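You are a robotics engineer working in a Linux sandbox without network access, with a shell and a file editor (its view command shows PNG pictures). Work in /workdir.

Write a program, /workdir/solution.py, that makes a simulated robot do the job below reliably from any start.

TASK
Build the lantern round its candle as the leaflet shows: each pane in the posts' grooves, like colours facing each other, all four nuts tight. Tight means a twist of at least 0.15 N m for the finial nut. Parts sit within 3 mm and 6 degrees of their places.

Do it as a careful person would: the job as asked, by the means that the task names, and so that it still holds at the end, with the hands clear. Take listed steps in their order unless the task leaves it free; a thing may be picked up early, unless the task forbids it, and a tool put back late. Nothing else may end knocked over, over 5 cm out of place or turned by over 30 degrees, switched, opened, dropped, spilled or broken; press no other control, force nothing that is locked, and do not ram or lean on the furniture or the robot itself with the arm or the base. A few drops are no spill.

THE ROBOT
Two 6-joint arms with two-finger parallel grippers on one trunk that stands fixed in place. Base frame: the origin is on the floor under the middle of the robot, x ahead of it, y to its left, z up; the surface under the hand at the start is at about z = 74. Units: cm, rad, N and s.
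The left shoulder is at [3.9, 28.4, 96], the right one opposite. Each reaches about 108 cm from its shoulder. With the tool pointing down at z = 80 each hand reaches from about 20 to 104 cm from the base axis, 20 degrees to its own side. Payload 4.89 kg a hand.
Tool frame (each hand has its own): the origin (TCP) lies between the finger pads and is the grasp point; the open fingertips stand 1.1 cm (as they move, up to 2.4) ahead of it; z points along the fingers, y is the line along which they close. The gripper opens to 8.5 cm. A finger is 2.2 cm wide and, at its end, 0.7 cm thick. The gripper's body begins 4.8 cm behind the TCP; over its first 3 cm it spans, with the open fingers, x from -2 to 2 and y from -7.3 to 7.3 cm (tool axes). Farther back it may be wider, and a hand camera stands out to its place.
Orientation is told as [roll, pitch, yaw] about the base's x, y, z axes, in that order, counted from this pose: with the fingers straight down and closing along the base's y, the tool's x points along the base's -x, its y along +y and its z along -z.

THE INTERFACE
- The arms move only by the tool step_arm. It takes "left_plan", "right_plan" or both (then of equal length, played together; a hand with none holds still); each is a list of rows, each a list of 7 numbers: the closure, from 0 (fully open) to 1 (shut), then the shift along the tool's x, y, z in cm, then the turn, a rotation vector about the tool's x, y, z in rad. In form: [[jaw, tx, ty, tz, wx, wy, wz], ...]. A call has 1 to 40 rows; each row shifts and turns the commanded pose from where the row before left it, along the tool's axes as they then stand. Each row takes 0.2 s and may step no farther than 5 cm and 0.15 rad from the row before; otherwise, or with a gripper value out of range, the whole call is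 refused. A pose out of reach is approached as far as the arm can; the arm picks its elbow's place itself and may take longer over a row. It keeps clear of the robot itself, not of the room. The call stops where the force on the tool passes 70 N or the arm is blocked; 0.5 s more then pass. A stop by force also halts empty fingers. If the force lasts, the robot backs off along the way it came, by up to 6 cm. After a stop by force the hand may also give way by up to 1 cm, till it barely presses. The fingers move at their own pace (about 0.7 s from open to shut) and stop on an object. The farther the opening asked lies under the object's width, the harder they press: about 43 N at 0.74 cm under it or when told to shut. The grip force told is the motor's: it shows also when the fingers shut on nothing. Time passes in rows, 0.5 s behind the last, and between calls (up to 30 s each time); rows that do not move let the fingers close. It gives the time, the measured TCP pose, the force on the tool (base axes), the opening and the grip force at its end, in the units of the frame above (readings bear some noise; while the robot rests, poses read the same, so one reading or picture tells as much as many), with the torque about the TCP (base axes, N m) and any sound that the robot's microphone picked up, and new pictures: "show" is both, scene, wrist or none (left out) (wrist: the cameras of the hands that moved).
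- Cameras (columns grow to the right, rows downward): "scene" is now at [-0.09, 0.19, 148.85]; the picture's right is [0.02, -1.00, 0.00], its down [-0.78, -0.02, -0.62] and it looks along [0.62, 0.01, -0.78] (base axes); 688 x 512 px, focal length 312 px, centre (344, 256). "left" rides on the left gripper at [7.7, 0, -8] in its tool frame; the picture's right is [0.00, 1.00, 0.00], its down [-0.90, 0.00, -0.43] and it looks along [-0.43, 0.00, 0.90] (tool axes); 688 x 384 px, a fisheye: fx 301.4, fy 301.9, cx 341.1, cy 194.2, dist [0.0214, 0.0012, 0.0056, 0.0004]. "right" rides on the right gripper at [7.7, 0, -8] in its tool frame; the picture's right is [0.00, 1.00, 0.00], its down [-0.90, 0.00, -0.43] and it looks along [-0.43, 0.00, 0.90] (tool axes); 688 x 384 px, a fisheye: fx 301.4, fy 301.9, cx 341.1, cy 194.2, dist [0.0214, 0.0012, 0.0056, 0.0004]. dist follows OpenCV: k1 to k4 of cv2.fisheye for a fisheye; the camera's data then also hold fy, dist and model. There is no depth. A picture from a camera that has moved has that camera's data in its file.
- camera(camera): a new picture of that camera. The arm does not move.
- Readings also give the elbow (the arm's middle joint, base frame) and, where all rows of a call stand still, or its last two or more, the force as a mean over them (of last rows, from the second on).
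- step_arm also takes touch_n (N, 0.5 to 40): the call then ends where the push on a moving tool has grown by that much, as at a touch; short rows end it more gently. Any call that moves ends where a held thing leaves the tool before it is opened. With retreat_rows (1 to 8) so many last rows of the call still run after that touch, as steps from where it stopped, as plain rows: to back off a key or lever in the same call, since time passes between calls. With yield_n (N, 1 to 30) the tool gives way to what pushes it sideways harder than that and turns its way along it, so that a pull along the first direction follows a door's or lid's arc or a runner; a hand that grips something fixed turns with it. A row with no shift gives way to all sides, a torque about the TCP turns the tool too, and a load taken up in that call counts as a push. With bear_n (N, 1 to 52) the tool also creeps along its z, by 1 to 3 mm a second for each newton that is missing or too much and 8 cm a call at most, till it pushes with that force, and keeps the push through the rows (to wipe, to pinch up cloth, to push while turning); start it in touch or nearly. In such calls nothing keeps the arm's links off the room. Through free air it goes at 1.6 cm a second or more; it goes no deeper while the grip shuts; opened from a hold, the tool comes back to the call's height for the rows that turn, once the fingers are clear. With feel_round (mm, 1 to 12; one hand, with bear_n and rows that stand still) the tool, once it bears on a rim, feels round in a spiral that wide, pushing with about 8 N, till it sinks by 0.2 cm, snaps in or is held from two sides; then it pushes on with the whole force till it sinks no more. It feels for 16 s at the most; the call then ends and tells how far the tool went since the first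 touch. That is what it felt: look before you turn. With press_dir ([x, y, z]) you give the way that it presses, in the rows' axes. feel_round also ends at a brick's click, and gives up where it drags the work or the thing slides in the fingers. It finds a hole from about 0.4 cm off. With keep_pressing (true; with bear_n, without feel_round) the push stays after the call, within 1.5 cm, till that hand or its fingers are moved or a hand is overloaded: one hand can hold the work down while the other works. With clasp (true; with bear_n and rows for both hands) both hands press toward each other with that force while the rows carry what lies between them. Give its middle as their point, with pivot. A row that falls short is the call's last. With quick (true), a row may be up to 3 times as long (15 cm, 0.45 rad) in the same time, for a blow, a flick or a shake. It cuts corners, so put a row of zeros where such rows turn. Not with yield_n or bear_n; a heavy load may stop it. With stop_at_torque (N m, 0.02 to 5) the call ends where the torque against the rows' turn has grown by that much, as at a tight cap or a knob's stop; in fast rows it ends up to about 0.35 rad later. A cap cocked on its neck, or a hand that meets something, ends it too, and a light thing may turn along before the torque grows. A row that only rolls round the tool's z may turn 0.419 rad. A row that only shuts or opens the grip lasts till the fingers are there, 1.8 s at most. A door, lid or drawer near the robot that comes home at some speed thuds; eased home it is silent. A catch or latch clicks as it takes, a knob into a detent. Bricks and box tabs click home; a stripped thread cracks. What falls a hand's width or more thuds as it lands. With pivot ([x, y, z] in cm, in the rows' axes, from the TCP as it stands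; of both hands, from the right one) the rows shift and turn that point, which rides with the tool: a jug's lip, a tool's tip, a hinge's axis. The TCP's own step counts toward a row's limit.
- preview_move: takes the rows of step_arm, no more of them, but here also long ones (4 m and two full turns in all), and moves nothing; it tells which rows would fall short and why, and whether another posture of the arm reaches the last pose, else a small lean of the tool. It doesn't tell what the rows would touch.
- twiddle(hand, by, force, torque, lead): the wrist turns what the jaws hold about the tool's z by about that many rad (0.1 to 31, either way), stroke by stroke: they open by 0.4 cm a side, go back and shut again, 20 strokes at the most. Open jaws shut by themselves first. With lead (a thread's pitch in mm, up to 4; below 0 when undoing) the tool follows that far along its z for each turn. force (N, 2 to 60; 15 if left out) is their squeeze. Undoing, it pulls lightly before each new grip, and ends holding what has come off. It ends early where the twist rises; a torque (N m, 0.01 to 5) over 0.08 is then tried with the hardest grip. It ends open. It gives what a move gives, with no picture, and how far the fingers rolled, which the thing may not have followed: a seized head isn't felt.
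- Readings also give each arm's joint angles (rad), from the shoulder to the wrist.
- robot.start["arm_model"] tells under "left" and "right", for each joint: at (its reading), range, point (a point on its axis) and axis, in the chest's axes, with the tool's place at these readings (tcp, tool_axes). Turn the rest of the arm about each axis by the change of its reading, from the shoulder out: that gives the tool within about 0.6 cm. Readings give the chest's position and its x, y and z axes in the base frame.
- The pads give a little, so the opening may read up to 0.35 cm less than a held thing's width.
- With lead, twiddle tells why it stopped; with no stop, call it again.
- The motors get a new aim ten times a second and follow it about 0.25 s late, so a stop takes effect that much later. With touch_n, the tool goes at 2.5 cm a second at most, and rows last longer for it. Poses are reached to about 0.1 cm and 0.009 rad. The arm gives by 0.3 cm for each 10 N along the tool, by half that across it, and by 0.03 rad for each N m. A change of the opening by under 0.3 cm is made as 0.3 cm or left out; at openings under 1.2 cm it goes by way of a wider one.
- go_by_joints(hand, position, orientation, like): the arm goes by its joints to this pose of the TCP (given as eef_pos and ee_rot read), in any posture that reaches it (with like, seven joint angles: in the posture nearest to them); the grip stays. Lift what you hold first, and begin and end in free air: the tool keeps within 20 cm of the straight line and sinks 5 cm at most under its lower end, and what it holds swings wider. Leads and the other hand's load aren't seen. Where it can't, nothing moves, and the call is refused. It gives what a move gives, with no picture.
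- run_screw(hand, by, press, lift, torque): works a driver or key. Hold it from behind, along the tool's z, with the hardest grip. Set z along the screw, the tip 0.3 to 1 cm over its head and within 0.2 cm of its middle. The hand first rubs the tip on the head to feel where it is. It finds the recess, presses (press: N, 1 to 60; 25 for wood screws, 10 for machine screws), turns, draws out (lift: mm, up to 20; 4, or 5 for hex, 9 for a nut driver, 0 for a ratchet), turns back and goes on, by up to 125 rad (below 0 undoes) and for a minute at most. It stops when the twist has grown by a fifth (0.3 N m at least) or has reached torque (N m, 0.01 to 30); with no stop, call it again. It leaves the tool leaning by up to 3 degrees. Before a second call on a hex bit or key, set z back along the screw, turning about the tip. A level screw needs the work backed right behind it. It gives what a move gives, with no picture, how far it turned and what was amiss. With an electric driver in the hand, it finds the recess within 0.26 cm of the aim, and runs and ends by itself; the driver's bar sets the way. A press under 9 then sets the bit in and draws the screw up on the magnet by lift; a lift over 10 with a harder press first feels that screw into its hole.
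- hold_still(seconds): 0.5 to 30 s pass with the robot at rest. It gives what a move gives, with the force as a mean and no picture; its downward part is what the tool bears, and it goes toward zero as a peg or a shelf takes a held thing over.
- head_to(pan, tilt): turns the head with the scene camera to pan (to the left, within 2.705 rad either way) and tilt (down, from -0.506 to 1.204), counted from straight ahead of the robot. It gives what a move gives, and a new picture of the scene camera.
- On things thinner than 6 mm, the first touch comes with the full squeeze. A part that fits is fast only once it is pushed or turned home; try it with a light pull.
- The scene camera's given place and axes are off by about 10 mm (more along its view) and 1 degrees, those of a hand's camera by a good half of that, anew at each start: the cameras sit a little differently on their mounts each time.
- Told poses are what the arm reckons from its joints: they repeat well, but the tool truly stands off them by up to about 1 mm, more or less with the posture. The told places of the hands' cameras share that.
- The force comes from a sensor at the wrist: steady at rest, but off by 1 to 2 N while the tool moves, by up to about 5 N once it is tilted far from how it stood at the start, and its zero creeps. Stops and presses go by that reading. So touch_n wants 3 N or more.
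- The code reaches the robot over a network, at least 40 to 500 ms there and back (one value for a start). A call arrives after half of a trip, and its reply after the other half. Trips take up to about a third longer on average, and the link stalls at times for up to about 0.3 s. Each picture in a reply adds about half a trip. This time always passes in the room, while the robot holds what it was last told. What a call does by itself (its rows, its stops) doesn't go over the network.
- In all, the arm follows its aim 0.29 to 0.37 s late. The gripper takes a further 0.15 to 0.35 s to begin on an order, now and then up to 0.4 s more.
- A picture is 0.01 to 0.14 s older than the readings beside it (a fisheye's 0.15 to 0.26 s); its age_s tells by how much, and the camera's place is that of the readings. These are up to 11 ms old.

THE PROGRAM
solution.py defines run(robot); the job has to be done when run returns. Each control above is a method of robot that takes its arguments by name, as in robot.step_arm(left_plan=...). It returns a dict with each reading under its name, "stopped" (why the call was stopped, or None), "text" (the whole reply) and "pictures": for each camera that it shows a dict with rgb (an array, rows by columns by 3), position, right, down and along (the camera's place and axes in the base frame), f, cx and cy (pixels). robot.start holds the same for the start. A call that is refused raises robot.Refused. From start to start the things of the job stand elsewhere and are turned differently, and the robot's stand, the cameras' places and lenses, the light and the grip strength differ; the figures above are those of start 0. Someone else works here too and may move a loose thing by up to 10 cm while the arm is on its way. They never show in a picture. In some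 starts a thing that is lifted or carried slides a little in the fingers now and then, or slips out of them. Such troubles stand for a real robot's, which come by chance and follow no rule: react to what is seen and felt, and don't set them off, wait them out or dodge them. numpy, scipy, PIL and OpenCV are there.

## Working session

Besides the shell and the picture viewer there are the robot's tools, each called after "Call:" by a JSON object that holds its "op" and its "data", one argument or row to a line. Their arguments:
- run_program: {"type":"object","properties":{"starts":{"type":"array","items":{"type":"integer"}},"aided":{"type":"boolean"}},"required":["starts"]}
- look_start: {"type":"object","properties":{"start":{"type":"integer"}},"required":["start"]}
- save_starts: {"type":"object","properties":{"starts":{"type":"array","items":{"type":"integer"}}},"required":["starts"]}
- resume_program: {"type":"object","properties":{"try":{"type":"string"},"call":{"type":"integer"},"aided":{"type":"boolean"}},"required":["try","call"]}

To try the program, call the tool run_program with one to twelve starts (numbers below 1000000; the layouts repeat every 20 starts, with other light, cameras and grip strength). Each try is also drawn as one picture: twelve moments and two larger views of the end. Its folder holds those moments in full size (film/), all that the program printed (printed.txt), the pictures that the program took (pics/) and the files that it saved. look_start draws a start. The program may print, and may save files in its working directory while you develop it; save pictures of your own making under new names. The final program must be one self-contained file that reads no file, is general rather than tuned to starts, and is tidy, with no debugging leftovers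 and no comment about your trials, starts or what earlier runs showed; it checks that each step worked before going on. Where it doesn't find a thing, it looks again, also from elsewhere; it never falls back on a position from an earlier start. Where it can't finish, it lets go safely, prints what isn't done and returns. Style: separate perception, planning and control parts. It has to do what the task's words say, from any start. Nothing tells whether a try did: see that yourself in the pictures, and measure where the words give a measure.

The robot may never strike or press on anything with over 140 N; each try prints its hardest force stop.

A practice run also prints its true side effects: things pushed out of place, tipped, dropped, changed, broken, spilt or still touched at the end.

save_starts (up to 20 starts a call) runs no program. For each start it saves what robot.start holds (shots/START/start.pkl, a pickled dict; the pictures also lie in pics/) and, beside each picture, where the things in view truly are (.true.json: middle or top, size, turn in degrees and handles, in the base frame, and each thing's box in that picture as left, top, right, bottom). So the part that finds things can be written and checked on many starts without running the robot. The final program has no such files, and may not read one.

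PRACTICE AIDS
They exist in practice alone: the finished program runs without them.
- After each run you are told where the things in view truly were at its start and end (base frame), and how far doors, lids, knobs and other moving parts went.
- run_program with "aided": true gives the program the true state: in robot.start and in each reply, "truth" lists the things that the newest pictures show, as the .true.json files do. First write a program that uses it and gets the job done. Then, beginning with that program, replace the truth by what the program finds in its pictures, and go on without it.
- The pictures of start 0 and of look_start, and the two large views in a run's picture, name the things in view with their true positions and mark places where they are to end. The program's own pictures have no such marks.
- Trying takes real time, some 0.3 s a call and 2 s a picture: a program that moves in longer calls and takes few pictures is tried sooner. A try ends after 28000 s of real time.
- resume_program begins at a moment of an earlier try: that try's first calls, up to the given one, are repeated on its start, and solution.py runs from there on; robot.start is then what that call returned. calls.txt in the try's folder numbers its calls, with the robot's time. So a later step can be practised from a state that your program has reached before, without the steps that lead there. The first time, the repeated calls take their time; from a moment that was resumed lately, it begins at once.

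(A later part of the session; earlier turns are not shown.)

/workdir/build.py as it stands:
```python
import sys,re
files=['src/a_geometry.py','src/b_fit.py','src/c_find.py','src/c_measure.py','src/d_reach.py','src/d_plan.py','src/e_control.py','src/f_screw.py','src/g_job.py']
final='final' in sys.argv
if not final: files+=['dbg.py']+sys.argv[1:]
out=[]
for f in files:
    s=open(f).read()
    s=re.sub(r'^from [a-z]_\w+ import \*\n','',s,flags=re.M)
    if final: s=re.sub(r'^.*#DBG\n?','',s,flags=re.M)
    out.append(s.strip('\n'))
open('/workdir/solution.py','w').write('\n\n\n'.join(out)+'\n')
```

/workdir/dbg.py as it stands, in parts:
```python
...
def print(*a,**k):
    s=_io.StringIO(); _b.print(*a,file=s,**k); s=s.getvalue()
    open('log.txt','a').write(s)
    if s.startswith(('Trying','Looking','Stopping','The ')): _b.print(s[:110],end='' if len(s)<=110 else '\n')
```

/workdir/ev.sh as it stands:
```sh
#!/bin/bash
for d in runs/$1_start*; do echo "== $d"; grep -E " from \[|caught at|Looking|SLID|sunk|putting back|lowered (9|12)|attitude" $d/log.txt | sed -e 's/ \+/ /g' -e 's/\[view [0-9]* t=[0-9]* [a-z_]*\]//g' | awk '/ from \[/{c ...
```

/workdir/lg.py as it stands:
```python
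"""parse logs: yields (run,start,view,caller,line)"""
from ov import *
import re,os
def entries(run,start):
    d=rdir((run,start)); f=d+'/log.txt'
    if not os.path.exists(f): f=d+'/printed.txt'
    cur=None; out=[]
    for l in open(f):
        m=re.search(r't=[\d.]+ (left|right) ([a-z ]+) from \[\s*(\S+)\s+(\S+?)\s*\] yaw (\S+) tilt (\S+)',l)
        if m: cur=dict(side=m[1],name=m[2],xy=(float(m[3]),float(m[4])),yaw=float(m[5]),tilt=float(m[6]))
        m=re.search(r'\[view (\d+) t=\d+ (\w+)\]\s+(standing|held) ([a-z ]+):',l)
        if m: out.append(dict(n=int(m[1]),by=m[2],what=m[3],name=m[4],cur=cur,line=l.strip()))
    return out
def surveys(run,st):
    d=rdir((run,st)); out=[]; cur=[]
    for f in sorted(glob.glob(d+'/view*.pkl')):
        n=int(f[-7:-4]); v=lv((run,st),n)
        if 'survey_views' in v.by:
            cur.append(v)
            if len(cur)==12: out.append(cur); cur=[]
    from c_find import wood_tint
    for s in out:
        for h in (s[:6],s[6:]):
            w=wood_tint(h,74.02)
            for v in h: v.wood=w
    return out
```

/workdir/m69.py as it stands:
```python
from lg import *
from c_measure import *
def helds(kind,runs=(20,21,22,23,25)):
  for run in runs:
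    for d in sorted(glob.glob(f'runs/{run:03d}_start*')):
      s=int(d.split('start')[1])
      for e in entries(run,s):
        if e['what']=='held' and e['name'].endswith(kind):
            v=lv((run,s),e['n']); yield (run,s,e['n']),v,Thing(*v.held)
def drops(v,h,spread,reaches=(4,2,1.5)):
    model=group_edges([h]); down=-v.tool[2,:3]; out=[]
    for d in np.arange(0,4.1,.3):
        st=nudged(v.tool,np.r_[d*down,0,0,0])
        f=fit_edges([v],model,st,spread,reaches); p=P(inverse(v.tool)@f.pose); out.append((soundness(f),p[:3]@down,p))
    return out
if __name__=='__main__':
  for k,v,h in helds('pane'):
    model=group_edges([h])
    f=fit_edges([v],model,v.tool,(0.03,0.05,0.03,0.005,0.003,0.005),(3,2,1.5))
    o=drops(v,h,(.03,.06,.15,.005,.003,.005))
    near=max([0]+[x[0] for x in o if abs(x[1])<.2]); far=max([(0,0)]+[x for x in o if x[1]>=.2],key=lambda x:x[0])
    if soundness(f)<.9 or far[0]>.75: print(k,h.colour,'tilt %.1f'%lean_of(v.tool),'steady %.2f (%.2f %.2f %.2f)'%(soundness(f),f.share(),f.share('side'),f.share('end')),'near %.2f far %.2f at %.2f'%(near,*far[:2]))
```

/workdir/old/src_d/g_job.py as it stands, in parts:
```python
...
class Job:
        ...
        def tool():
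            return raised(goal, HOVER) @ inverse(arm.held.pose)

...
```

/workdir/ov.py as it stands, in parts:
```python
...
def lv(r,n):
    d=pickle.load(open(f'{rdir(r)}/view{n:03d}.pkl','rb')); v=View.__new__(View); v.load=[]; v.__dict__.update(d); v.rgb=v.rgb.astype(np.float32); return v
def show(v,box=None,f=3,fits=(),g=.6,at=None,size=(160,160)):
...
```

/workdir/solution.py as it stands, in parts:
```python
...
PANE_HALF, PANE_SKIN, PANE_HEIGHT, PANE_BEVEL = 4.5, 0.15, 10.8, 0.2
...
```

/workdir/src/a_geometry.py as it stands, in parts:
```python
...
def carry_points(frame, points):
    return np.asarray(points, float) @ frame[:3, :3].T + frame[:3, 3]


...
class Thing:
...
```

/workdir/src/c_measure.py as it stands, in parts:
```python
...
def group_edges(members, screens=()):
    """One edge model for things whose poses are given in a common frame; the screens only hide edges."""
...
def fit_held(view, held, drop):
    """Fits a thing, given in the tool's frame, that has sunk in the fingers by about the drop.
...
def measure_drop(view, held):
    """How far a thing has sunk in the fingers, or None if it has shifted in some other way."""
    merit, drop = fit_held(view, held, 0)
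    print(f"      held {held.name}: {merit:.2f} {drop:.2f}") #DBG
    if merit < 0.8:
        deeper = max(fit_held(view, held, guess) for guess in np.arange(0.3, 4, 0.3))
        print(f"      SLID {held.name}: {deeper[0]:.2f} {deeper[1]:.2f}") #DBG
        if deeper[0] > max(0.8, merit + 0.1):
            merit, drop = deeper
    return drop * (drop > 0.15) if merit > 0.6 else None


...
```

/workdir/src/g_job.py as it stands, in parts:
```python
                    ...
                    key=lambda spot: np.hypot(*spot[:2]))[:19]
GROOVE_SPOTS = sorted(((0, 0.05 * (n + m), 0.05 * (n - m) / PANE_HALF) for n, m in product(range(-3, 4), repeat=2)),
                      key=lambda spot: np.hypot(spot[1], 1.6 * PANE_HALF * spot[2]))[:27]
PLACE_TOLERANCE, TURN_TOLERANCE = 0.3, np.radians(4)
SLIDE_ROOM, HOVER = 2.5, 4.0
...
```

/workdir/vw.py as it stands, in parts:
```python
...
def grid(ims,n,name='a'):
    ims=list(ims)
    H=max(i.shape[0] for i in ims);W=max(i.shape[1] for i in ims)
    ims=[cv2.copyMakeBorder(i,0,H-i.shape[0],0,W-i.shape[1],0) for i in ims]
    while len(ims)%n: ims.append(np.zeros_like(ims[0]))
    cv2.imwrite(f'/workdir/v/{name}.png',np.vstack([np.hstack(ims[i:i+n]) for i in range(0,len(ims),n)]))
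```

```bash
cd /workdir && ./ev.sh 031; for s in 40 48; do grep -n -B6 -A8 "SLID" runs/031_start$s/log.txt | cut -c1-190; echo ------; done
```

```text
== runs/031_start39
    right violet pane t=599.2 caught x12  caught at [ 0. 0. 0.1 10.99]
    left nut from t=1352.1 |  SLID nut: 0.87 0.12
== runs/031_start40
    right candle from t=136.0 |  SLID candle: 0.82 4.00
    right violet pane t=618.8 caught x11  caught at [ 0. 0. 0. 10.99]
== runs/031_start41
    right violet pane t=646.6 |  SLID violet pane: 0.81 0.66
== runs/031_start43
    left post from t=360.7 |  lowered 9 0.01 [0.9 0.5 1. ]
    right nut from t=914.6 |  attitude 0.9 0.64 0.79
== runs/031_start45
    left post from t=323.9 |  lowered 9 -0.01 [ 0.1 -0.3 1.6]
    right violet pane t=507.4 caught x3  caught at [ 0. -0.05 0.05 11. ]
== runs/031_start46
    right violet pane t=674.7 caught x4  caught at [ 0. -0.05 -0.05 11.02]
== runs/031_start47
    left post from t=234.5 |  lowered 9 0.09 [-0.2 0.3 0.7]
    left post from t=282.1 | Looking again: the post left the left hand.
    left post from t=415.6 | Looking again: the post left the left hand.
    right post from t=519.7 | Looking again: the post left the right hand.
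    left post from t=623.2 |  SLID post: 0.97 0.41
    left post from t=623.2 | Looking again: the post isn't where it was seen.
    left amber pane t=870.1 caught x27  caught at [ 0. 0.2 0.1 11.07]
    left amber pane t=870.1 |  putting back
    left amber pane t=870.1 | Looking again: the amber pane doesn't go in.
    left violet pane t=1375.5 caught x5  caught at [ 0. 0.05 -0.05 11.07]
    right nut from t=1949.2 | Looking again: the nut left the right hand.
    right nut from t=1949.2 |  attitude 0.65 0.87 0.66
    right nut from t=2042.5 |  SLID nut: 0.24 0.77
== runs/031_start48
    right violet pane t=570.2 |  SLID violet pane: 0.69 0.86
    right nut from t=949.7 |  SLID nut: 0.76 0.09
    left nut from t=1297.9 |  SLID nut: 0.76 0.09
    left nut from t=1297.9 |  putting back
    left nut from t=1297.9 | Looking again: the nut has slid in the fingers.
    left nut from t=1431.2 |  SLID nut: 0.79 0.06
    left nut from t=1431.2 |  putting back
    left nut from t=1431.2 | Looking again: the nut has slid in the fingers.
    left nut from t=1560.6 |  SLID nut: 0.83 0.13
10-      stock [('leaflet', 84.8, -3.5), ('board', 72.2, 23.5), ('roof', 46.0, 6.0), ('rack', 63.8, -25.0), ('post', 73.0, 28.1), ('post', 67.6, 24.2), ('post', 71.5, 18.9), ('post', 76.9, 2
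11-   [view 24 t=136 views_of]      standing candle: 0.99 [-0.052  0.099  0.     0.   ]
12-      speck 43.0
13-   t=136.0 right candle from [ 43.948 -25.151] yaw -0.0 tilt 0.0 to [0.  0.  1.2]
14-   [view 25 t=141 pick_up]      standing candle: 0.87 [0.016 0.043 0.    0.   ]
15-   [view 26 t=156 hover]      held candle: 0.41 0.12
16:      SLID candle: 0.82 4.00
17-      lantern: 56 0.93 [-0.019  0.032 -0.001]
18-   [view 27 t=172 confirm]      standing candle: 1.00 [-0.009 -0.013  0.     0.   ]
19-      speck 101.1
20-      seated [-0.009 -0.013  0.   ]
21-   [view 28 t=194 views_of]      standing post: 1.00 [0.306 0.13  0.    0.006]
22-      grooves 0.85
23-   t=194.4 left post from [77.031 23.055] yaw -0.94 tilt 0.0 to [5.2 5.2 1.2]
24-   [view 29 t=197 pick_up]      standing post: 1.00 [0.006 0.004 0.    0.004]
------
73-      seated [ 0.     0.09  -0.002]
74-   [view 58 t=570 views_of]      standing violet pane: 0.82 [ 0.036 -0.014 -0.015  0.023]
75-   t=570.2 right violet pane from [ 73.176 -13.71 ] yaw -0.61 tilt 0.0 to [0.  5.2 1.2]
76-   [view 59 t=574 locate_lantern]   [view 60 t=580 locate_lantern]   [view 61 t=585 locate_lantern]      located right: 1195 0.80 [ 0.003 -0.014  0.001] False
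77-   [view 62 t=594 pick_up]      standing violet pane: 0.87 [-0.038 -0.001 -0.003 -0.   ]
78-   [view 63 t=609 hover]      held violet pane: 0.79 0.04
79:      SLID violet pane: 0.69 0.86
80-      lantern: 435 0.85 [ 0.015  0.034 -0.002]
81-      lowered 6 -0.0 [0.4 0.4 1.6]
82-   [view 64 t=638 confirm]      standing violet pane: 1.00 [ 0.     0.068 -0.002 -0.002]
83-      seated [ 0.     0.068 -0.002]
84-   [view 65 t=645 views_of]      standing violet pane: 0.94 [-0.096  0.006 -0.004  0.024]
85-   t=645.2 right violet pane from [ 70.951 -16.889] yaw -0.6 tilt 0.0 to [-0.  -5.2  1.2]
86-   [view 66 t=649 locate_lantern]   [view 67 t=655 locate_lantern]   [view 68 t=660 locate_lantern]      located right: 1108 0.79 [ 0.034  0.039 -0.003] False
87-   [view 69 t=669 pick_up]      standing violet pane: 0.97 [ 0.01  -0.023 -0.004  0.   ]
--
118-      tighten -0.02      tighten -0.16      tighten 0.15      tighten 0.3
119-      turned 38.434
120-   [view 82 t=950 views_of]      nut stands 1.0
121-   t=949.7 right nut from [48.297 -3.261] yaw 1.83 tilt 0.0 to [-5.2 -5.2 12.5]
122-   [view 83 t=958 pick_up]      standing nut: 1.00 [-0.046 -0.054  0.     0.   ]
123-   [view 84 t=973 hover]      held nut: 0.76 0.08
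124:      SLID nut: 0.76 0.09
125-      lantern: 135 0.78 [ 0.006 -0.039  0.002]
126-      nut touch [60.713  2.286 87.135]
127-      stroke 5.2 [60.75  2.24 89.62] [ 0.4 -2.4  1.9] 0.01 2.4 None
128-      pull True [60.76  2.25 89.62] [ 1.  -2.9  1.4]
129-      seated [0. 0. 0.]
130-      stroke 5.2 [60.77  2.22 89.12] [ 0.4 -2.2  3.5] 0.02 2.56 None
131-      stroke 5.21 [60.78  2.26 89.08] [ 1.1 -0.1  4. ] 0.01 2.4 None
132-      stroke 5.2 [60.82  2.3  89.12] [0.2 0.  3.6] 0.01 2.6 None
--
155-      tighten 0.0      tighten -0.1      tighten -0.1      tighten 0.27      tighten 0.29      tighten 0.38
156-      turned 38.532000000000004
157-   [view 88 t=1298 views_of]      nut stands 1.0
158-   t=1297.9 left nut from [44.7   10.153] yaw -0.0 tilt 0.0 to [ 5.2 -5.2 12.5]
159-   [view 89 t=1306 pick_up]      standing nut: 1.00 [0.023 0.036 0.    0.   ]
160-   [view 90 t=1324 hover]      held nut: 0.60 -0.02
161:      SLID nut: 0.76 0.09
162-      putting back
163-   [view 91 t=1334 hover]      held nut: 1.00 0.09
164-Looking again: the nut has slid in the fingers.
165-      resurvey 0.8231958762886598 [-0.036  0.02   0.     0.     0.    -0.001]
166-board 0.83
167-rack 0.74
168-posts [0.0, 0.0, 0.0, 0.0]
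169-pane amber 0.08 -0.3; pane amber 0.04 0.3; pane amber 0.02 -0.5; pane amber 0.01 0.1; nut 0.79; 
170-      stock [('leaflet', 85.5, 6.0), ('board', 72.5, 32.8), ('rack', 74.5, -12.0), ('nut', 44.8, 10.2)]
171-   [view 104 t=1431 views_of]      nut stands 1.0
172-   t=1431.2 left nut from [44.649 10.145] yaw -0.0 tilt 0.0 to [ 5.2 -5.2 12.5]
173-   [view 105 t=1439 pick_up]      standing nut: 1.00 [0.002 0.008 0.    0.   ]
174-   [view 106 t=1454 hover]      held nut: 0.59 -0.04
175:      SLID nut: 0.79 0.06
176-      putting back
177-   [view 107 t=1464 hover]      held nut: 1.00 0.07
178-Looking again: the nut has slid in the fingers.
179-      resurvey 0.8243761996161229 [-0.045 -0.007  0.     0.     0.     0.002]
180-board 0.82
181-rack 0.75
182-posts [0.0, 0.0, 0.0, 0.0]
183-pane amber 0.05 0.1; pane amber 0.03 -0.5; pane amber 0.11 0.6; pane amber 0.03 -0.2; nut 0.8; 
184-      stock [('leaflet', 85.5, 6.0), ('board', 72.2, 32.8), ('rack', 74.5, -12.0), ('nut', 44.5, 10.2)]
185-   [view 120 t=1561 views_of]      nut stands 1.0
186-   t=1560.6 left nut from [44.605 10.182] yaw -0.0 tilt 0.0 to [ 5.2 -5.2 12.5]
187-   [view 121 t=1570 pick_up]      standing nut: 1.00 [-0.008  0.013  0.     0.   ]
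188-   [view 122 t=1586 hover]      held nut: 0.76 0.05
189:      SLID nut: 0.83 0.13
190-      lantern: 191 0.81 [ 0.052 -0.04   0.   ]
191-      nut touch [71.209  2.265 87.155]
192-      stroke -5.2 [71.18  2.28 89.74] [0.4 0.8 2.9] 0.03 2.4 None
193-      pull True [71.18  2.28 89.74] [ 0.3  0.2 -0.5]
194-      seated [0. 0. 0.]
195-      stroke -5.21 [71.18  2.28 89.18] [0.8 0.2 3.4] 0.03 2.6 None
196-      stroke -5.21 [71.16  2.3  89.13] [-3.6  0.6  3.1] 0.03 2.4 None
197-      stroke -5.21 [71.19  2.27 89.14] [0.1 0.7 0.5] 0.02 2.56 None
------
```

```bash
cd /workdir && cat > m87.py <<'E'
from lg import *
from c_measure import *
ims=[]
for r,n in (((31,48),90),((31,48),106),((31,48),84),((31,48),91),((31,40),26),((31,39),26)):
    v=lv(r,n)
    if not v.held: continue
    h=Thing(*v.held)
    model=group_edges([h])
    print(r,n,h.kind,fit_held(v,h,0))
    ims.append(show(v,at=carry_points(v.tool@h.pose,[0,0,1. if h.kind=='nut' else 4]),fits=[(model,v.tool)],f=2 if h.kind=='candle' else 4,size=(120,120) if h.kind=='nut' else (240,240)))
grid(ims,3)
E
python3 m87.py; cat vw.py; grep -n "def nut_edges" -A22 src/b_fit.py; grep -n "def candle_edges" -A26 src/b_fit.py
```

```text
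(31, 48) 90 nut (0.6, np.float64(-0.0156704746704861))
(31, 48) 106 nut (0.5862068965517241, np.float64(-0.04053689730032772))
(31, 48) 84 nut (0.7631578947368421, np.float64(0.07826994427517775))
(31, 48) 91 nut (1.0, np.float64(0.09278216327213329))
(31, 40) 26 candle (0.4111111111111111, np.float64(0.11986265071705304))
(31, 39) 26 candle (0.9880952380952381, np.float64(-0.15174898963830685))
import pickle,cv2,numpy as np
def load(r): 
    import glob
    return pickle.load(open(glob.glob(f'/workdir/runs/{r:03d}_*/shots.pkl')[0],'rb'))
def z(im,x0,y0,w,h,f,g=.6):
    a=im[y0:y0+h,x0:x0+w,::-1]
    a=(255*(a/255.)**g).astype(np.uint8)
    return cv2.resize(a,None,fx=f,fy=f,interpolation=cv2.INTER_CUBIC)
def grid(ims,n,name='a'):
    ims=list(ims)
    H=max(i.shape[0] for i in ims);W=max(i.shape[1] for i in ims)
    ims=[cv2.copyMakeBorder(i,0,H-i.shape[0],0,W-i.shape[1],0) for i in ims]
    while len(ims)%n: ims.append(np.zeros_like(ims[0]))
    cv2.imwrite(f'/workdir/v/{name}.png',np.vstack([np.hstack(ims[i:i+n]) for i in range(0,len(ims),n)]))
208:def nut_edges(eye):
209-    """The outline of collar and cap, and the bore if it shows."""
210-    edges = Edges()
211-    for height, way in ((0, -1), (NUT_COLLAR, 1)):
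212-        edges.circle("collar", UP * height, NUT_RADIUS, YELLOW, 40, eye, -1 if (eye[2] - height) * way > 0 else 1)
213-    edges.flanks("flank", NUT_RADIUS, 0, NUT_COLLAR, eye, YELLOW, 0.2)
214-    edges.circle("cap", UP * CAP_BRIM, CAP_RADIUS, YELLOW, 24, eye, -1 if eye[2] > CAP_BRIM else 1)
215-    if eye[2] < -0.3 * np.hypot(*eye[:2]):
216-        edges.circle("bore", UP * 0, ROD_RADIUS, DARKER, 12)
217-    collar, cap = (cylinder(radius, height).distance for radius, height in ((NUT_RADIUS, NUT_COLLAR), (CAP_RADIUS, CAP_BRIM)))
218-    lines = edges.rows[:, :1] + np.linspace(-2, 2, 17)[:, None] * eye / np.linalg.norm(eye)
219-    outer = (np.minimum(collar(lines), cap(lines)).min(1) > -0.05) | (edges.names == "bore")
220-    edges.rows, edges.names = edges.rows[outer], edges.names[outer]
221-    return edges
222-
223-
224-def find_steps(view, pixels, normals, contrasts, reach):
225-    """For each pixel, the offset along its normal to the nearest fitting step in colour, and its strength."""
226-    offsets = np.arange(-reach - 2, reach + 2.01, 0.25)
227-    sideways = normals[:, ::-1] * [-1, 1]
228-    grid = (pixels[:, None, None] + offsets[:, None, None] * normals[:, None, None]
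229-            + np.array([-1.2, 0, 1.2])[:, None] * sideways[:, None, None])
230-    profiles = np.maximum(view.colours(grid).mean(2), 0) + 1
147:def candle_edges(eye):
148-    edges = Edges()
149-    for height, way in ((CANDLE_HEIGHT, 1), (0, -1)):
150-        edges.circle("brim", UP * height, CANDLE_RADIUS, ANY, 48, eye, None if (eye[2] - height) * way > 3 else 1)
151-    edges.flanks("flank", CANDLE_RADIUS, 0, CANDLE_HEIGHT, eye, ANY, 0.3)
152-    return edges
153-
154-
155-def standing_candle_edges(eye):
156-    edges = Edges()
157-    edges.circle("brim", UP * CANDLE_HEIGHT, CANDLE_BRIM, PALER, 48)
158-    edges.circle("foot", UP * 0, CANDLE_RADIUS, ANY, 24, eye, 1)
159-    edges.flanks("flank", CANDLE_RADIUS, 0, CANDLE_HEIGHT - 1, eye, ANY, 0.9)
160-    return edges
161-
162-
163-def post_edges(eye):
164-    edges = Edges()
165-    for height, way in ((POST_HEIGHT, 1), (0, -1)):
166-        end_shows = (eye[2] - height) * way > 2
167-        if end_shows:
168-            edges.circle("bore", UP * height, BORE_RADIUS, DARKER, 20)
169-        for (out, along, depth, half), side in product(box_sides(POST_HALF, POST_HALF), (-1, 1)):
170-            if end_shows or eye @ out > depth + 1:
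171-                middle = out * depth + UP * height
172-                edges.line("rim", middle + side * along * 0.2, middle + side * along * half, out, ANY, 0.16)
173-    box_flanks(edges, POST_HALF, POST_HALF, 0.2, POST_HEIGHT - 0.2, eye, ANY, 0.45)
```

View /workdir/v/a.png

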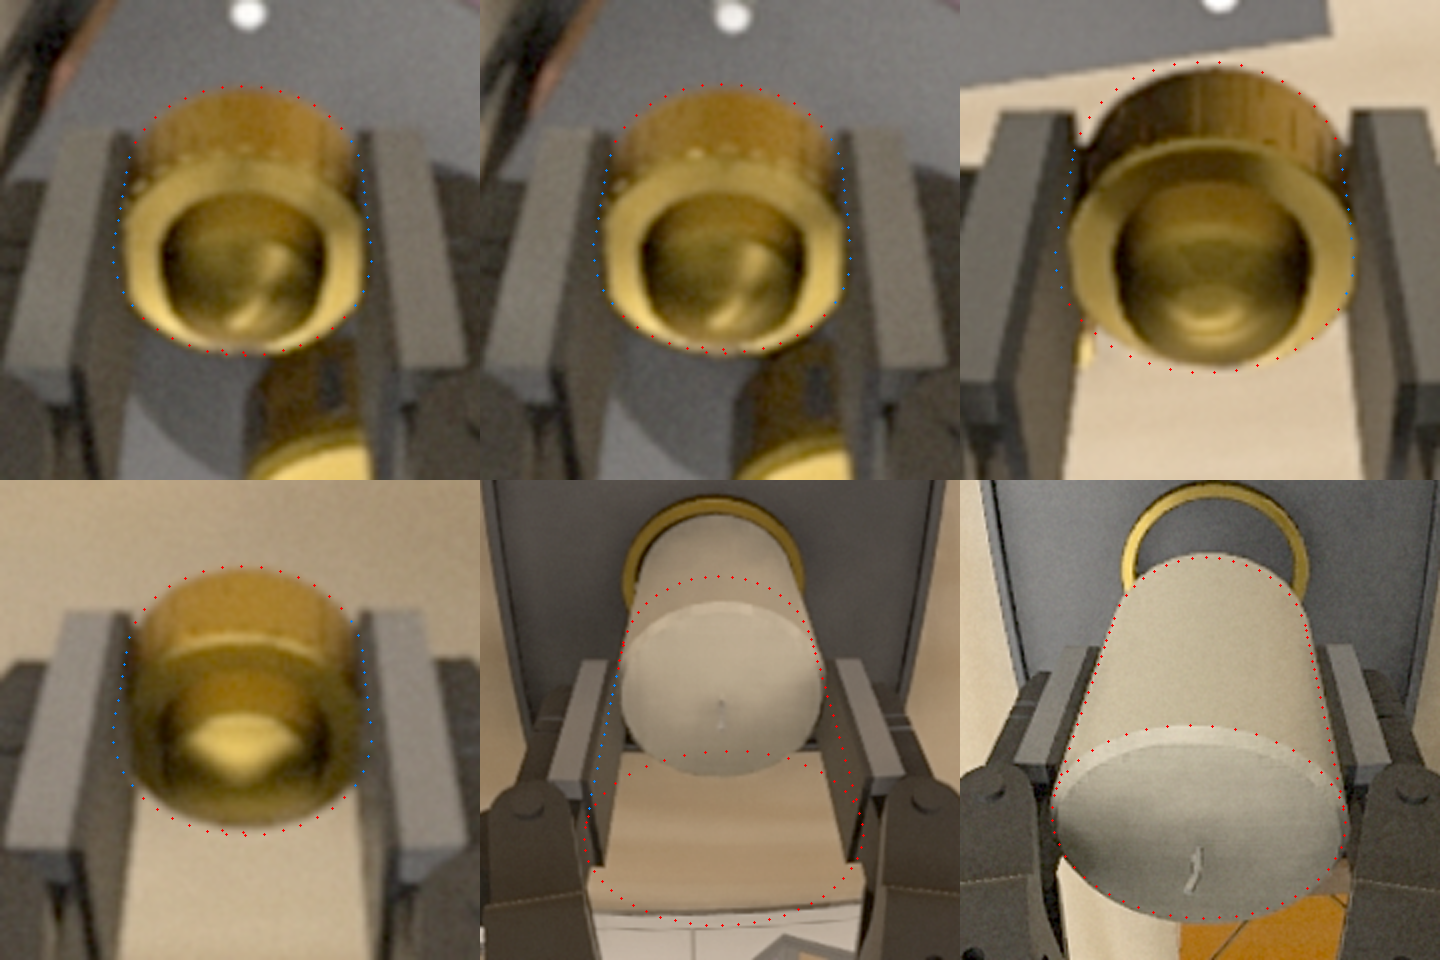

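```bash
cd /workdir && awk '/t=623.2/{p=1} p{print} /t=1[2-3][0-9][0-9].[0-9] (left|right)/{if(p&&c++>1)exit}' runs/031_start47/log.txt | cut -c1-200 | grep -v "caught at" | head -90; grep "caught at" runs/031_start47/log.txt | head -32 | tr -s ' ' | tr '\n' ';'
```

```text
   t=623.2 left post from [81.424 34.006] yaw -1.68 tilt 0.0 to [-5.2 -5.2  1.2]
   [view 86 t=626 pick_up]      standing post: 1.00 [-0.015  0.003  0.     0.012]
   [view 87 t=640 hover]      held post: 0.49 -0.18
      SLID post: 0.97 0.41
      lantern: 284 0.80 [0.063 0.001 0.005]
      lowered 6 -0.07 [0.3 0.5 0.3]
   [view 88 t=665 confirm]      standing post: 0.93 [-0.065 -0.048  0.    -0.035]
      seated [-0.065 -0.048 -0.035]
   [view 89 t=671 views_of]      standing post: 0.25 [ 0.431  0.436  0.    -0.115]
Looking again: the post isn't where it was seen.
      resurvey 0.7883149872988993 [ 0.019  0.002  0.     0.     0.    -0.007]
board 0.84
roof 0.78
rack 0.6
posts [0.0, 0.0, 0.0, 0.0]
post 0.3; pane violet 0.99 -0.2; -0.2; pane violet 0.99 -0.1; -0.1; pane amber 0.98 0.1; -0.2; pane amber 0.97 0.2; -0.3; nut 0.81; nut 0.79; nut 0.79; nut 0.77;         guess 1.72 [39.611 18.611 75.0
        guess 1.48 [39.111 17.111 75.058] [-0.707 -0.707  0.   ]
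        guess 1.44 [41.035 19.213 75.058] [0.643 0.766 0.   ]
        guess 1.27 [37.611 16.611 75.058] [-0.707 -0.707  0.   ]
        guess 1.24 [41.535 20.713 75.058] [0.643 0.766 0.   ]
        guess 1.16 [69.5   12.    76.458] [0. 1. 0.]
        guess 1.15 [69.5   13.554 75.825] [-0.   -0.99  0.14]
        guess 1.12 [70.516  8.573 79.686] [ 0.094 -0.532  0.841]
        post: 0.28 661 -0.77 [58.169 33.142 80.386] [ 0.081 -0.093  0.992]
        post: 0.29 666 -0.66 [58.044 33.036 80.182] [0.023 0.013 1.   ]
        post: 0.31 711 -0.28 [58.203 32.851 79.868] [ 0.077 -0.026  0.997]
        post: 0.39 302 -0.24 [31.612 20.953 79.866] [0.126 0.024 0.992]
        post: 0.34 318 0.19 [32.267 20.745 79.365] [-0.044 -0.039  0.998]
        post: 0.33 328 0.14 [32.107 20.636 79.39 ] [-0.014 -0.025  1.   ]
        post: 0.91 368 0.07 [39.7   18.286 74.952] [-0.72  -0.694 -0.005]
        post: 0.91 368 0.07 [39.7   18.285 74.952] [-0.72  -0.694 -0.005]
        post: 0.91 368 0.07 [39.701 18.286 74.952] [0.72  0.694 0.005]
        post: 0.52 344 0.06 [38.231 16.868 74.937] [-0.721 -0.693 -0.001]
        post: 0.50 378 0.07 [41.064 19.603 74.945] [ 0.718  0.696 -0.005]
        post: 0.66 408 -0.16 [69.912 11.362 75.584] [-0.007  0.998  0.065]
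        post: 0.44 450 1.29 [70.128 13.784 75.237] [-0.14  -0.96   0.242]
        post: 0.53 306 0.21 [70.398  8.886 79.305] [ 0.065 -0.36   0.931]

      stock [('leaflet', 95.0, 0.8), ('board', 84.8, 36.8), ('roof', 60.2, 34.8), ('rack', 80.8, -6.2), ('violet pane', 79.9, -12.4), ('violet pane', 80.4, -8.3), ('amber pane', 80.8, -4.1), ('amber p
   [view 102 t=757 views_of]      toppled post: 0.86 [0.    0.039 0.003 0.   ]
   t=756.7 left post from [43.673 22.061] yaw 0.76 tilt 1.57 to [-33.484   3.995   1.   ]
   [view 103 t=765 pick_up]      toppled post: 0.98 [ 0.    -0.026 -0.001 -0.   ]
   [view 104 t=779 hover]      held post: 1.00 0.10
   [view 105 t=788 confirm]      toppled post: 1.00 [ 0.    -0.049 -0.007  0.   ]
      seated [ 0.    -0.049  0.   ]
   [view 106 t=793 views_of]      toppled post: 1.00 [ 0.    -0.01   0.002 -0.   ]
   t=792.6 left post from [42.557 16.655] yaw -1.57 tilt 0.79 to [-33.734   3.995   0.   ]
   [view 107 t=796 pick_up]      toppled post: 1.00 [ 0.    -0.004 -0.002  0.   ]
   [view 108 t=809 hover]      held post: 0.96 -0.01
   [view 109 t=820 confirm]      standing post: 1.00 [-0.049 -0.035  0.    -0.005]
      seated [-0.049 -0.035 -0.005]
   [view 110 t=823 views_of]      standing post: 1.00 [-0.014 -0.017  0.     0.002]
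      grooves 0.57
   t=823.0 left post from [42.302 16.437] yaw 3.14 tilt 0.0 to [ 5.2 -5.2  1.2]
   [view 111 t=828 pick_up]      standing post: 0.99 [ 0.005 -0.013  0.     0.001]
   [view 112 t=846 hover]      held post: 0.99 0.06
      lantern: 454 0.84 [-0.028  0.005 -0.006]
      lowered 6 -0.01 [-0.6  1.   0. ]
   [view 113 t=867 confirm]      standing post: 0.89 [-0.013  0.054  0.    -0.001]
      seated [-0.013  0.054 -0.001]
   [view 114 t=870 views_of]      standing amber pane: 1.00 [-0.007 -0.521 -0.006  0.012]
   t=870.1 left amber pane from [81.038 -0.57 ] yaw -0.09 tilt 0.0 to [ 5.2 -0.   1.2]
   [view 115 t=875 locate_lantern]   [view 116 t=880 locate_lantern]   [view 117 t=885 locate_lantern]      located left: 1416 0.85 [-0.018 -0.01  -0.004] False
   [view 118 t=892 pick_up]      standing amber pane: 1.00 [ 0.018  0.021  0.002 -0.002]
   [view 119 t=905 hover]      held amber pane: 1.00 0.06
      lantern: 510 0.90 [ 0.03   0.    -0.002]
      putting back
   [view 120 t=1071 hover]      held amber pane: 1.00 0.10
      lowered 6 -0.02 [-0.4  1.   0.5]
Looking again: the amber pane doesn't go in.
      resurvey 0.8163662932294203 [ 0.028 -0.002  0.     0.     0.    -0.002]
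board 0.83
roof 0.78
rack 0.65
posts [0.0, 0.0, 0.0, 0.0]
pane violet 0.98 -0.1; 0.2; pane violet 0.99 0.0; 0.1; pane amber 0.98 -0.0; 0.0; pane amber 0.98 0.0; -0.2; nut 0.82; nut 0.81; nut 0.81; nut 0.81; 
      stock [('leaflet', 95.0, 0.8), ('board', 84.8, 36.8), ('roof', 60.0, 34.5), ('rack', 80.5, -6.5), ('violet pane', 80.1, -12.6), ('violet pane', 80.4, -8.5), ('amber pane', 80.7, -4.5), ('amber p
   [view 133 t=1164 views_of]      standing amber pane: 0.99 [ 0.072 -0.078 -0.004  0.013]
   t=1164.5 left amber pane from [80.992 -0.597] yaw -0.09 tilt 0.0 to [ 5.2 -0.   1.2]
   [view 134 t=1170 locate_lantern]   [view 135 t=1174 locate_lantern]   [view 136 t=1179 locate_lantern]      located left: 1462 0.84 [ 0.012  0.008 -0.   ] True
   [view 137 t=1185 pick_up]      standing amber pane: 1.00 [-0.008  0.005 -0.001 -0.005]
   [view 138 t=1198 hover]      held amber pane: 1.00 0.06
      lantern: 513 0.89 [ 0.045  0.032 -0.01 ]
      lowered 6 0.04 [-0.7  0.8  0.6]
   [view 139 t=1222 locate_lantern]   [view 140 t=1226 locate_lantern]   [view 141 t=1231 locate_lantern]      located left: 1462 0.81 [-0.008 -0.005  0.   ] True
   [view 142 t=1233 confirm]      standing amber pane: 1.00 [-0.    -0.02   0.001 -0.011]
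      seated [-0.    -0.02  -0.011]
   [view 143 t=1244 views_of]      standing amber pane: 1.00 [ 0.017  0.027 -0.003  0.008]
   t=1243.7 right amber pane from [80.729 -4.486] yaw -0.1 tilt 0.0 to [-5.2  0.   1.2]
   [view 144 t=1249 locate_lantern]   [view 145 t=1254 locate_lantern]   [view 146 t=1258 locate_lantern]      located right: 1260 0.81 [0.037 0.011 0.001] False
 caught at [ 0. 0. 0. 11.05]; caught at [ 0. -0.05 -0.05 11.07]; caught at [ 0. -0.05 0.05 10.88]; caught at [ 0. 0.05 -0.05 11.03]; caught at [ 0. 0.05 0.05 11.05]; caught at [ 0. -0.1 0. 11.08]; caught at [ 0. 0.1 0. 11.03]; caught at [ 0. 0. -0.1 11.09]; caught at [ 0. 0. 0.1 11.05]; caught at [ 0. -0.15 -0.05 11.09]; caught at [ 0. -0.15 0.05 11.07]; caught at [ 0. 0.15 -0.05 11.08]; caught at [ 0. 0.15 0.05 11.07]; caught at [ 0. -0.1 -0.1 11.08]; caught at [ 0. -0.1 0.1 11.04]; caught at [ 0. 0.1 -0.1 11.03]; caught at [ 0. 0.1 0.1 11.08]; caught at [ 0. -0.2 0. 11.08]; caught at [ 0. 0.2 0. 11.06]; caught at [ 0. -0.05 -0.15 11.07]; caught at [ 0. 0.05 -0.15 11.05]; caught at [ 0. -0.05 0.15 11.08]; caught at [ 0. 0.05 0.15 11.07]; caught at [ 0. -0.2 -0.1 11.08]; caught at [ 0. -0.2 0.1 11.07]; caught at [ 0. 0.2 -0.1 11.04]; caught at [ 0. 0.2 0.1 11.07]; caught at [ 0. 0. 0. 11.07]; caught at [ 0. 0. 0. 11.04]; caught at [ 0. -0.05 -0.05 11.04]; caught at [ 0. -0.05 0.05 11.07]; caught at [ 0. 0.05 -0.05 11.07];
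```

```bash
cd /workdir && cp -r src old/src_f && python3 - <<'E'
p='src/c_measure.py'; s=open(p).read()
a="""        if deeper[0] > max(0.8, merit + 0.1):
            merit, drop = deeper
"""
b="""        if abs(deeper[1] - drop) < 0.2:
            merit = max(merit, deeper[0])
        elif deeper[0] > max(0.8, merit + 0.1):
            merit, drop = deeper
"""
assert a in s; s=s.replace(a,b); open(p,'w').write(s)
E
cat > m88.py <<'E'
from m69 import *
import c_measure
c_measure.print=lambda *a,**k:None
from collections import Counter
for kind in ('nut','pane','post','candle','roof'):
    n=0
    for k,v,h in helds(kind,(30,31)):
        n+=1
        m,d=fit_held(v,h,0)
        if m<0.85: print(k,kind,round(m,2),round(d,2),measure_drop(v,h))
    print(kind,n)
E
time python3 m88.py
```

```text
(30, 31, 106) nut 0.76 0.02 0.0
(30, 32, 102) nut 0.82 0.1 0.0
(30, 33, 124) nut 0.61 0.03 0.23451550881252103
(30, 34, 112) nut 0.48 0.54 0.5385102138840523
(30, 34, 118) nut 0.84 0.0 0.0
(30, 36, 96) nut 0.82 0.06 0.0
(30, 36, 99) nut 0.63 -0.01 -0.0
(30, 37, 122) nut 0.62 -0.0 -0.0
(30, 37, 128) nut 0.8 0.03 0.0
(31, 39, 99) nut 0.51 -0.02 -0.0
(31, 43, 92) nut 0.81 0.08 0.0
(31, 45, 85) nut 0.84 0.03 0.0
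(31, 46, 94) nut 0.8 0.08 0.0
(31, 46, 97) nut 0.8 0.06 0.0
(31, 47, 201) nut 0.73 -0.07 -0.0
(31, 47, 205) nut 0.82 0.01 0.0
(31, 48, 84) nut 0.76 0.08 0.0
(31, 48, 90) nut 0.6 -0.02 -0.0
(31, 48, 106) nut 0.59 -0.04 -0.0
(31, 48, 122) nut 0.76 0.05 0.0
nut 76
(30, 33, 84) pane 0.83 0.09 0.0
(30, 34, 77) pane 0.83 0.04 0.0
(30, 37, 70) pane 0.44 0.31 None
(30, 37, 71) pane 0.45 0.28 1.1301438587265693
(30, 38, 62) pane 0.63 0.03 0.6698522003406708
(31, 41, 70) pane 0.49 0.01 0.6606028594524389
(31, 48, 63) pane 0.79 0.04 0.0
pane 68
(30, 33, 48) post 0.64 0.01 0.3065032043117242
(30, 34, 44) post 0.59 0.25 0.25495762513627085
(30, 34, 48) post 0.51 0.14 2.1765624596250746
(30, 38, 34) post 0.65 0.14 0.0
(31, 46, 34) post 0.85 0.05 0.0
(31, 47, 87) post 0.49 -0.18 0.40574391744908667
(31, 48, 34) post 0.84 0.07 0.0
post 71
(31, 40, 26) candle 0.41 0.12 4.001755987751835
candle 16
(31, 39, 86) roof 0.84 0.05 0.0
roof 16
real	0m7.019s
user	0m7.026s
sys	0m0.118s
```

```bash
cd /workdir && grep -n "SEATS\b" -A8 src/d_plan.py | head -40; grep -n "GROOVE_PLAY\|BORE_RADIUS\|ROD_RADIUS\|PANE_HALF\|POST_HALF" src/a_geometry.py; cat > m89.py <<'E'
from lg import *
from c_measure import *
ims=[]
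for n in (116,119,135,138):
    v=lv((31,47),n)
    ims.append(show(v,box=(164,20,360,300),f=2))
grid(ims,2)
E
python3 m89.py
```

```text
7:SEATS = [
8-    Thing("candle", pose(BASE_FLOOR * UP)),
9-    *(Thing("post", upright(at + BASE_FLOOR * UP, (2 + n) * QUARTER)) for n, at in enumerate(corners(ROD_OFFSET))),
10-    *(Thing("pane", upright(BASE_FLOOR * UP, n * QUARTER) @ pose([0, ROD_OFFSET, 0]), ("violet", "amber")[n % 2])
11-      for n in (3, 1, 0, 2)),
12-    Thing("roof", pose((BASE_FLOOR + POST_HEIGHT) * UP)),
13-    *(Thing("nut", pose(corners(ROD_OFFSET)[n] + (BASE_FLOOR + POST_HEIGHT + ROOF_PLATE) * UP)) for n in (0, 2, 1, 3)),
14-]
15-
25:ROD_OFFSET, ROD_RADIUS, ROD_TOP = 5.2, 0.3, 13.4
27:POST_HALF, POST_HEIGHT, BORE_RADIUS = 1.0, 11.0, 0.35
28:GROOVE_PLAY = 0.11
29:PANE_HALF, PANE_SKIN, PANE_HEIGHT, PANE_BEVEL = 4.5, 0.15, 10.8, 0.2
189:    "base": [block(BASE_HALF, BASE_HALF, BASE_FLOOR), *(cylinder(ROD_RADIUS, ROD_TOP, at) for at in corners(ROD_OFFSET))],
191:    "post": [block(POST_HALF, POST_HALF, POST_HEIGHT)],
192:    "pane": [block(PANE_HALF, PANE_SKIN, PANE_HEIGHT)],
195:    "board": [block(BOARD_HALF, BOARD_HALF, BOARD_TOP), *(cylinder(ROD_RADIUS, PEG_TOP, at) for at in corners(PEG_OFFSET))],
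```

View /workdir/v/a.png

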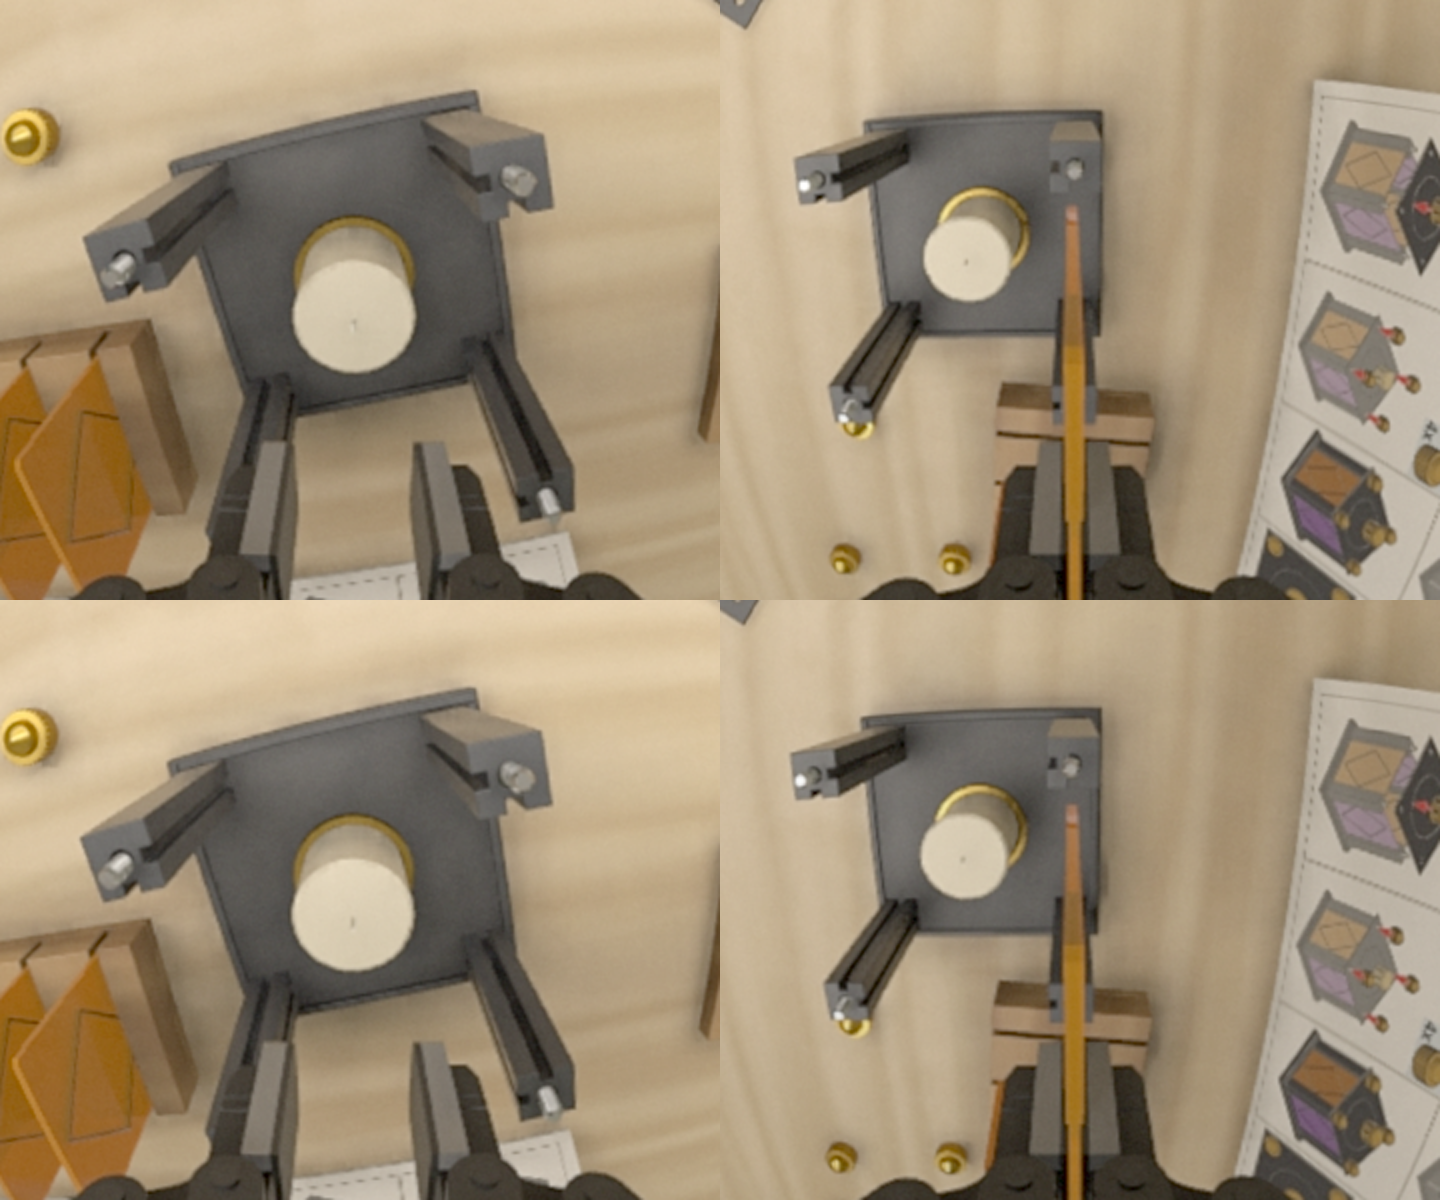

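```bash
cd /workdir && python3 - <<'E'
p='src/g_job.py'; s=open(p).read()
a=s[s.index("GROOVE_SPOTS = "):s.index("PLACE_TOLERANCE, TURN")]
b="""GROOVE_SPOTS = sorted(((x, 0.05 * (n + m), 0.05 * (n - m) / PANE_HALF)
                       for x in (0, -0.2, 0.2) for n, m in product(range(-3, 4), repeat=2)),
                      key=lambda spot: np.linalg.norm(np.multiply(spot, (1, 1, 1.6 * PANE_HALF))))[:37]
"""
s=s.replace(a,b); open(p,'w').write(s)
E
python3 build.py && python3 -c "
import solution as s, numpy as np
print([tuple(np.round([x,y,t*4.5],2).tolist()) for x,y,t in s.GROOVE_SPOTS])"
```

```text
[(0.0, 0.0, 0.0), (0.0, -0.05, -0.05), (0.0, -0.05, 0.05), (0.0, 0.05, -0.05), (0.0, 0.05, 0.05), (0.0, -0.1, 0.0), (0.0, 0.1, 0.0), (0.0, 0.0, -0.1), (0.0, 0.0, 0.1), (0.0, -0.15, -0.05), (0.0, -0.15, 0.05), (0.0, 0.15, -0.05), (0.0, 0.15, 0.05), (0.0, -0.1, -0.1), (0.0, -0.1, 0.1), (0.0, 0.1, -0.1), (0.0, 0.1, 0.1), (0.0, -0.2, 0.0), (0.0, 0.2, 0.0), (-0.2, 0.0, 0.0), (0.2, 0.0, 0.0), (-0.2, -0.05, -0.05), (-0.2, -0.05, 0.05), (-0.2, 0.05, -0.05), (-0.2, 0.05, 0.05), (0.2, -0.05, -0.05), (0.2, -0.05, 0.05), (0.2, 0.05, -0.05), (0.2, 0.05, 0.05), (-0.2, -0.1, 0.0), (-0.2, 0.1, 0.0), (0.2, -0.1, 0.0), (0.2, 0.1, 0.0), (0.0, -0.05, -0.15), (0.0, 0.05, -0.15), (0.0, -0.05, 0.15), (0.0, 0.05, 0.15)]
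```

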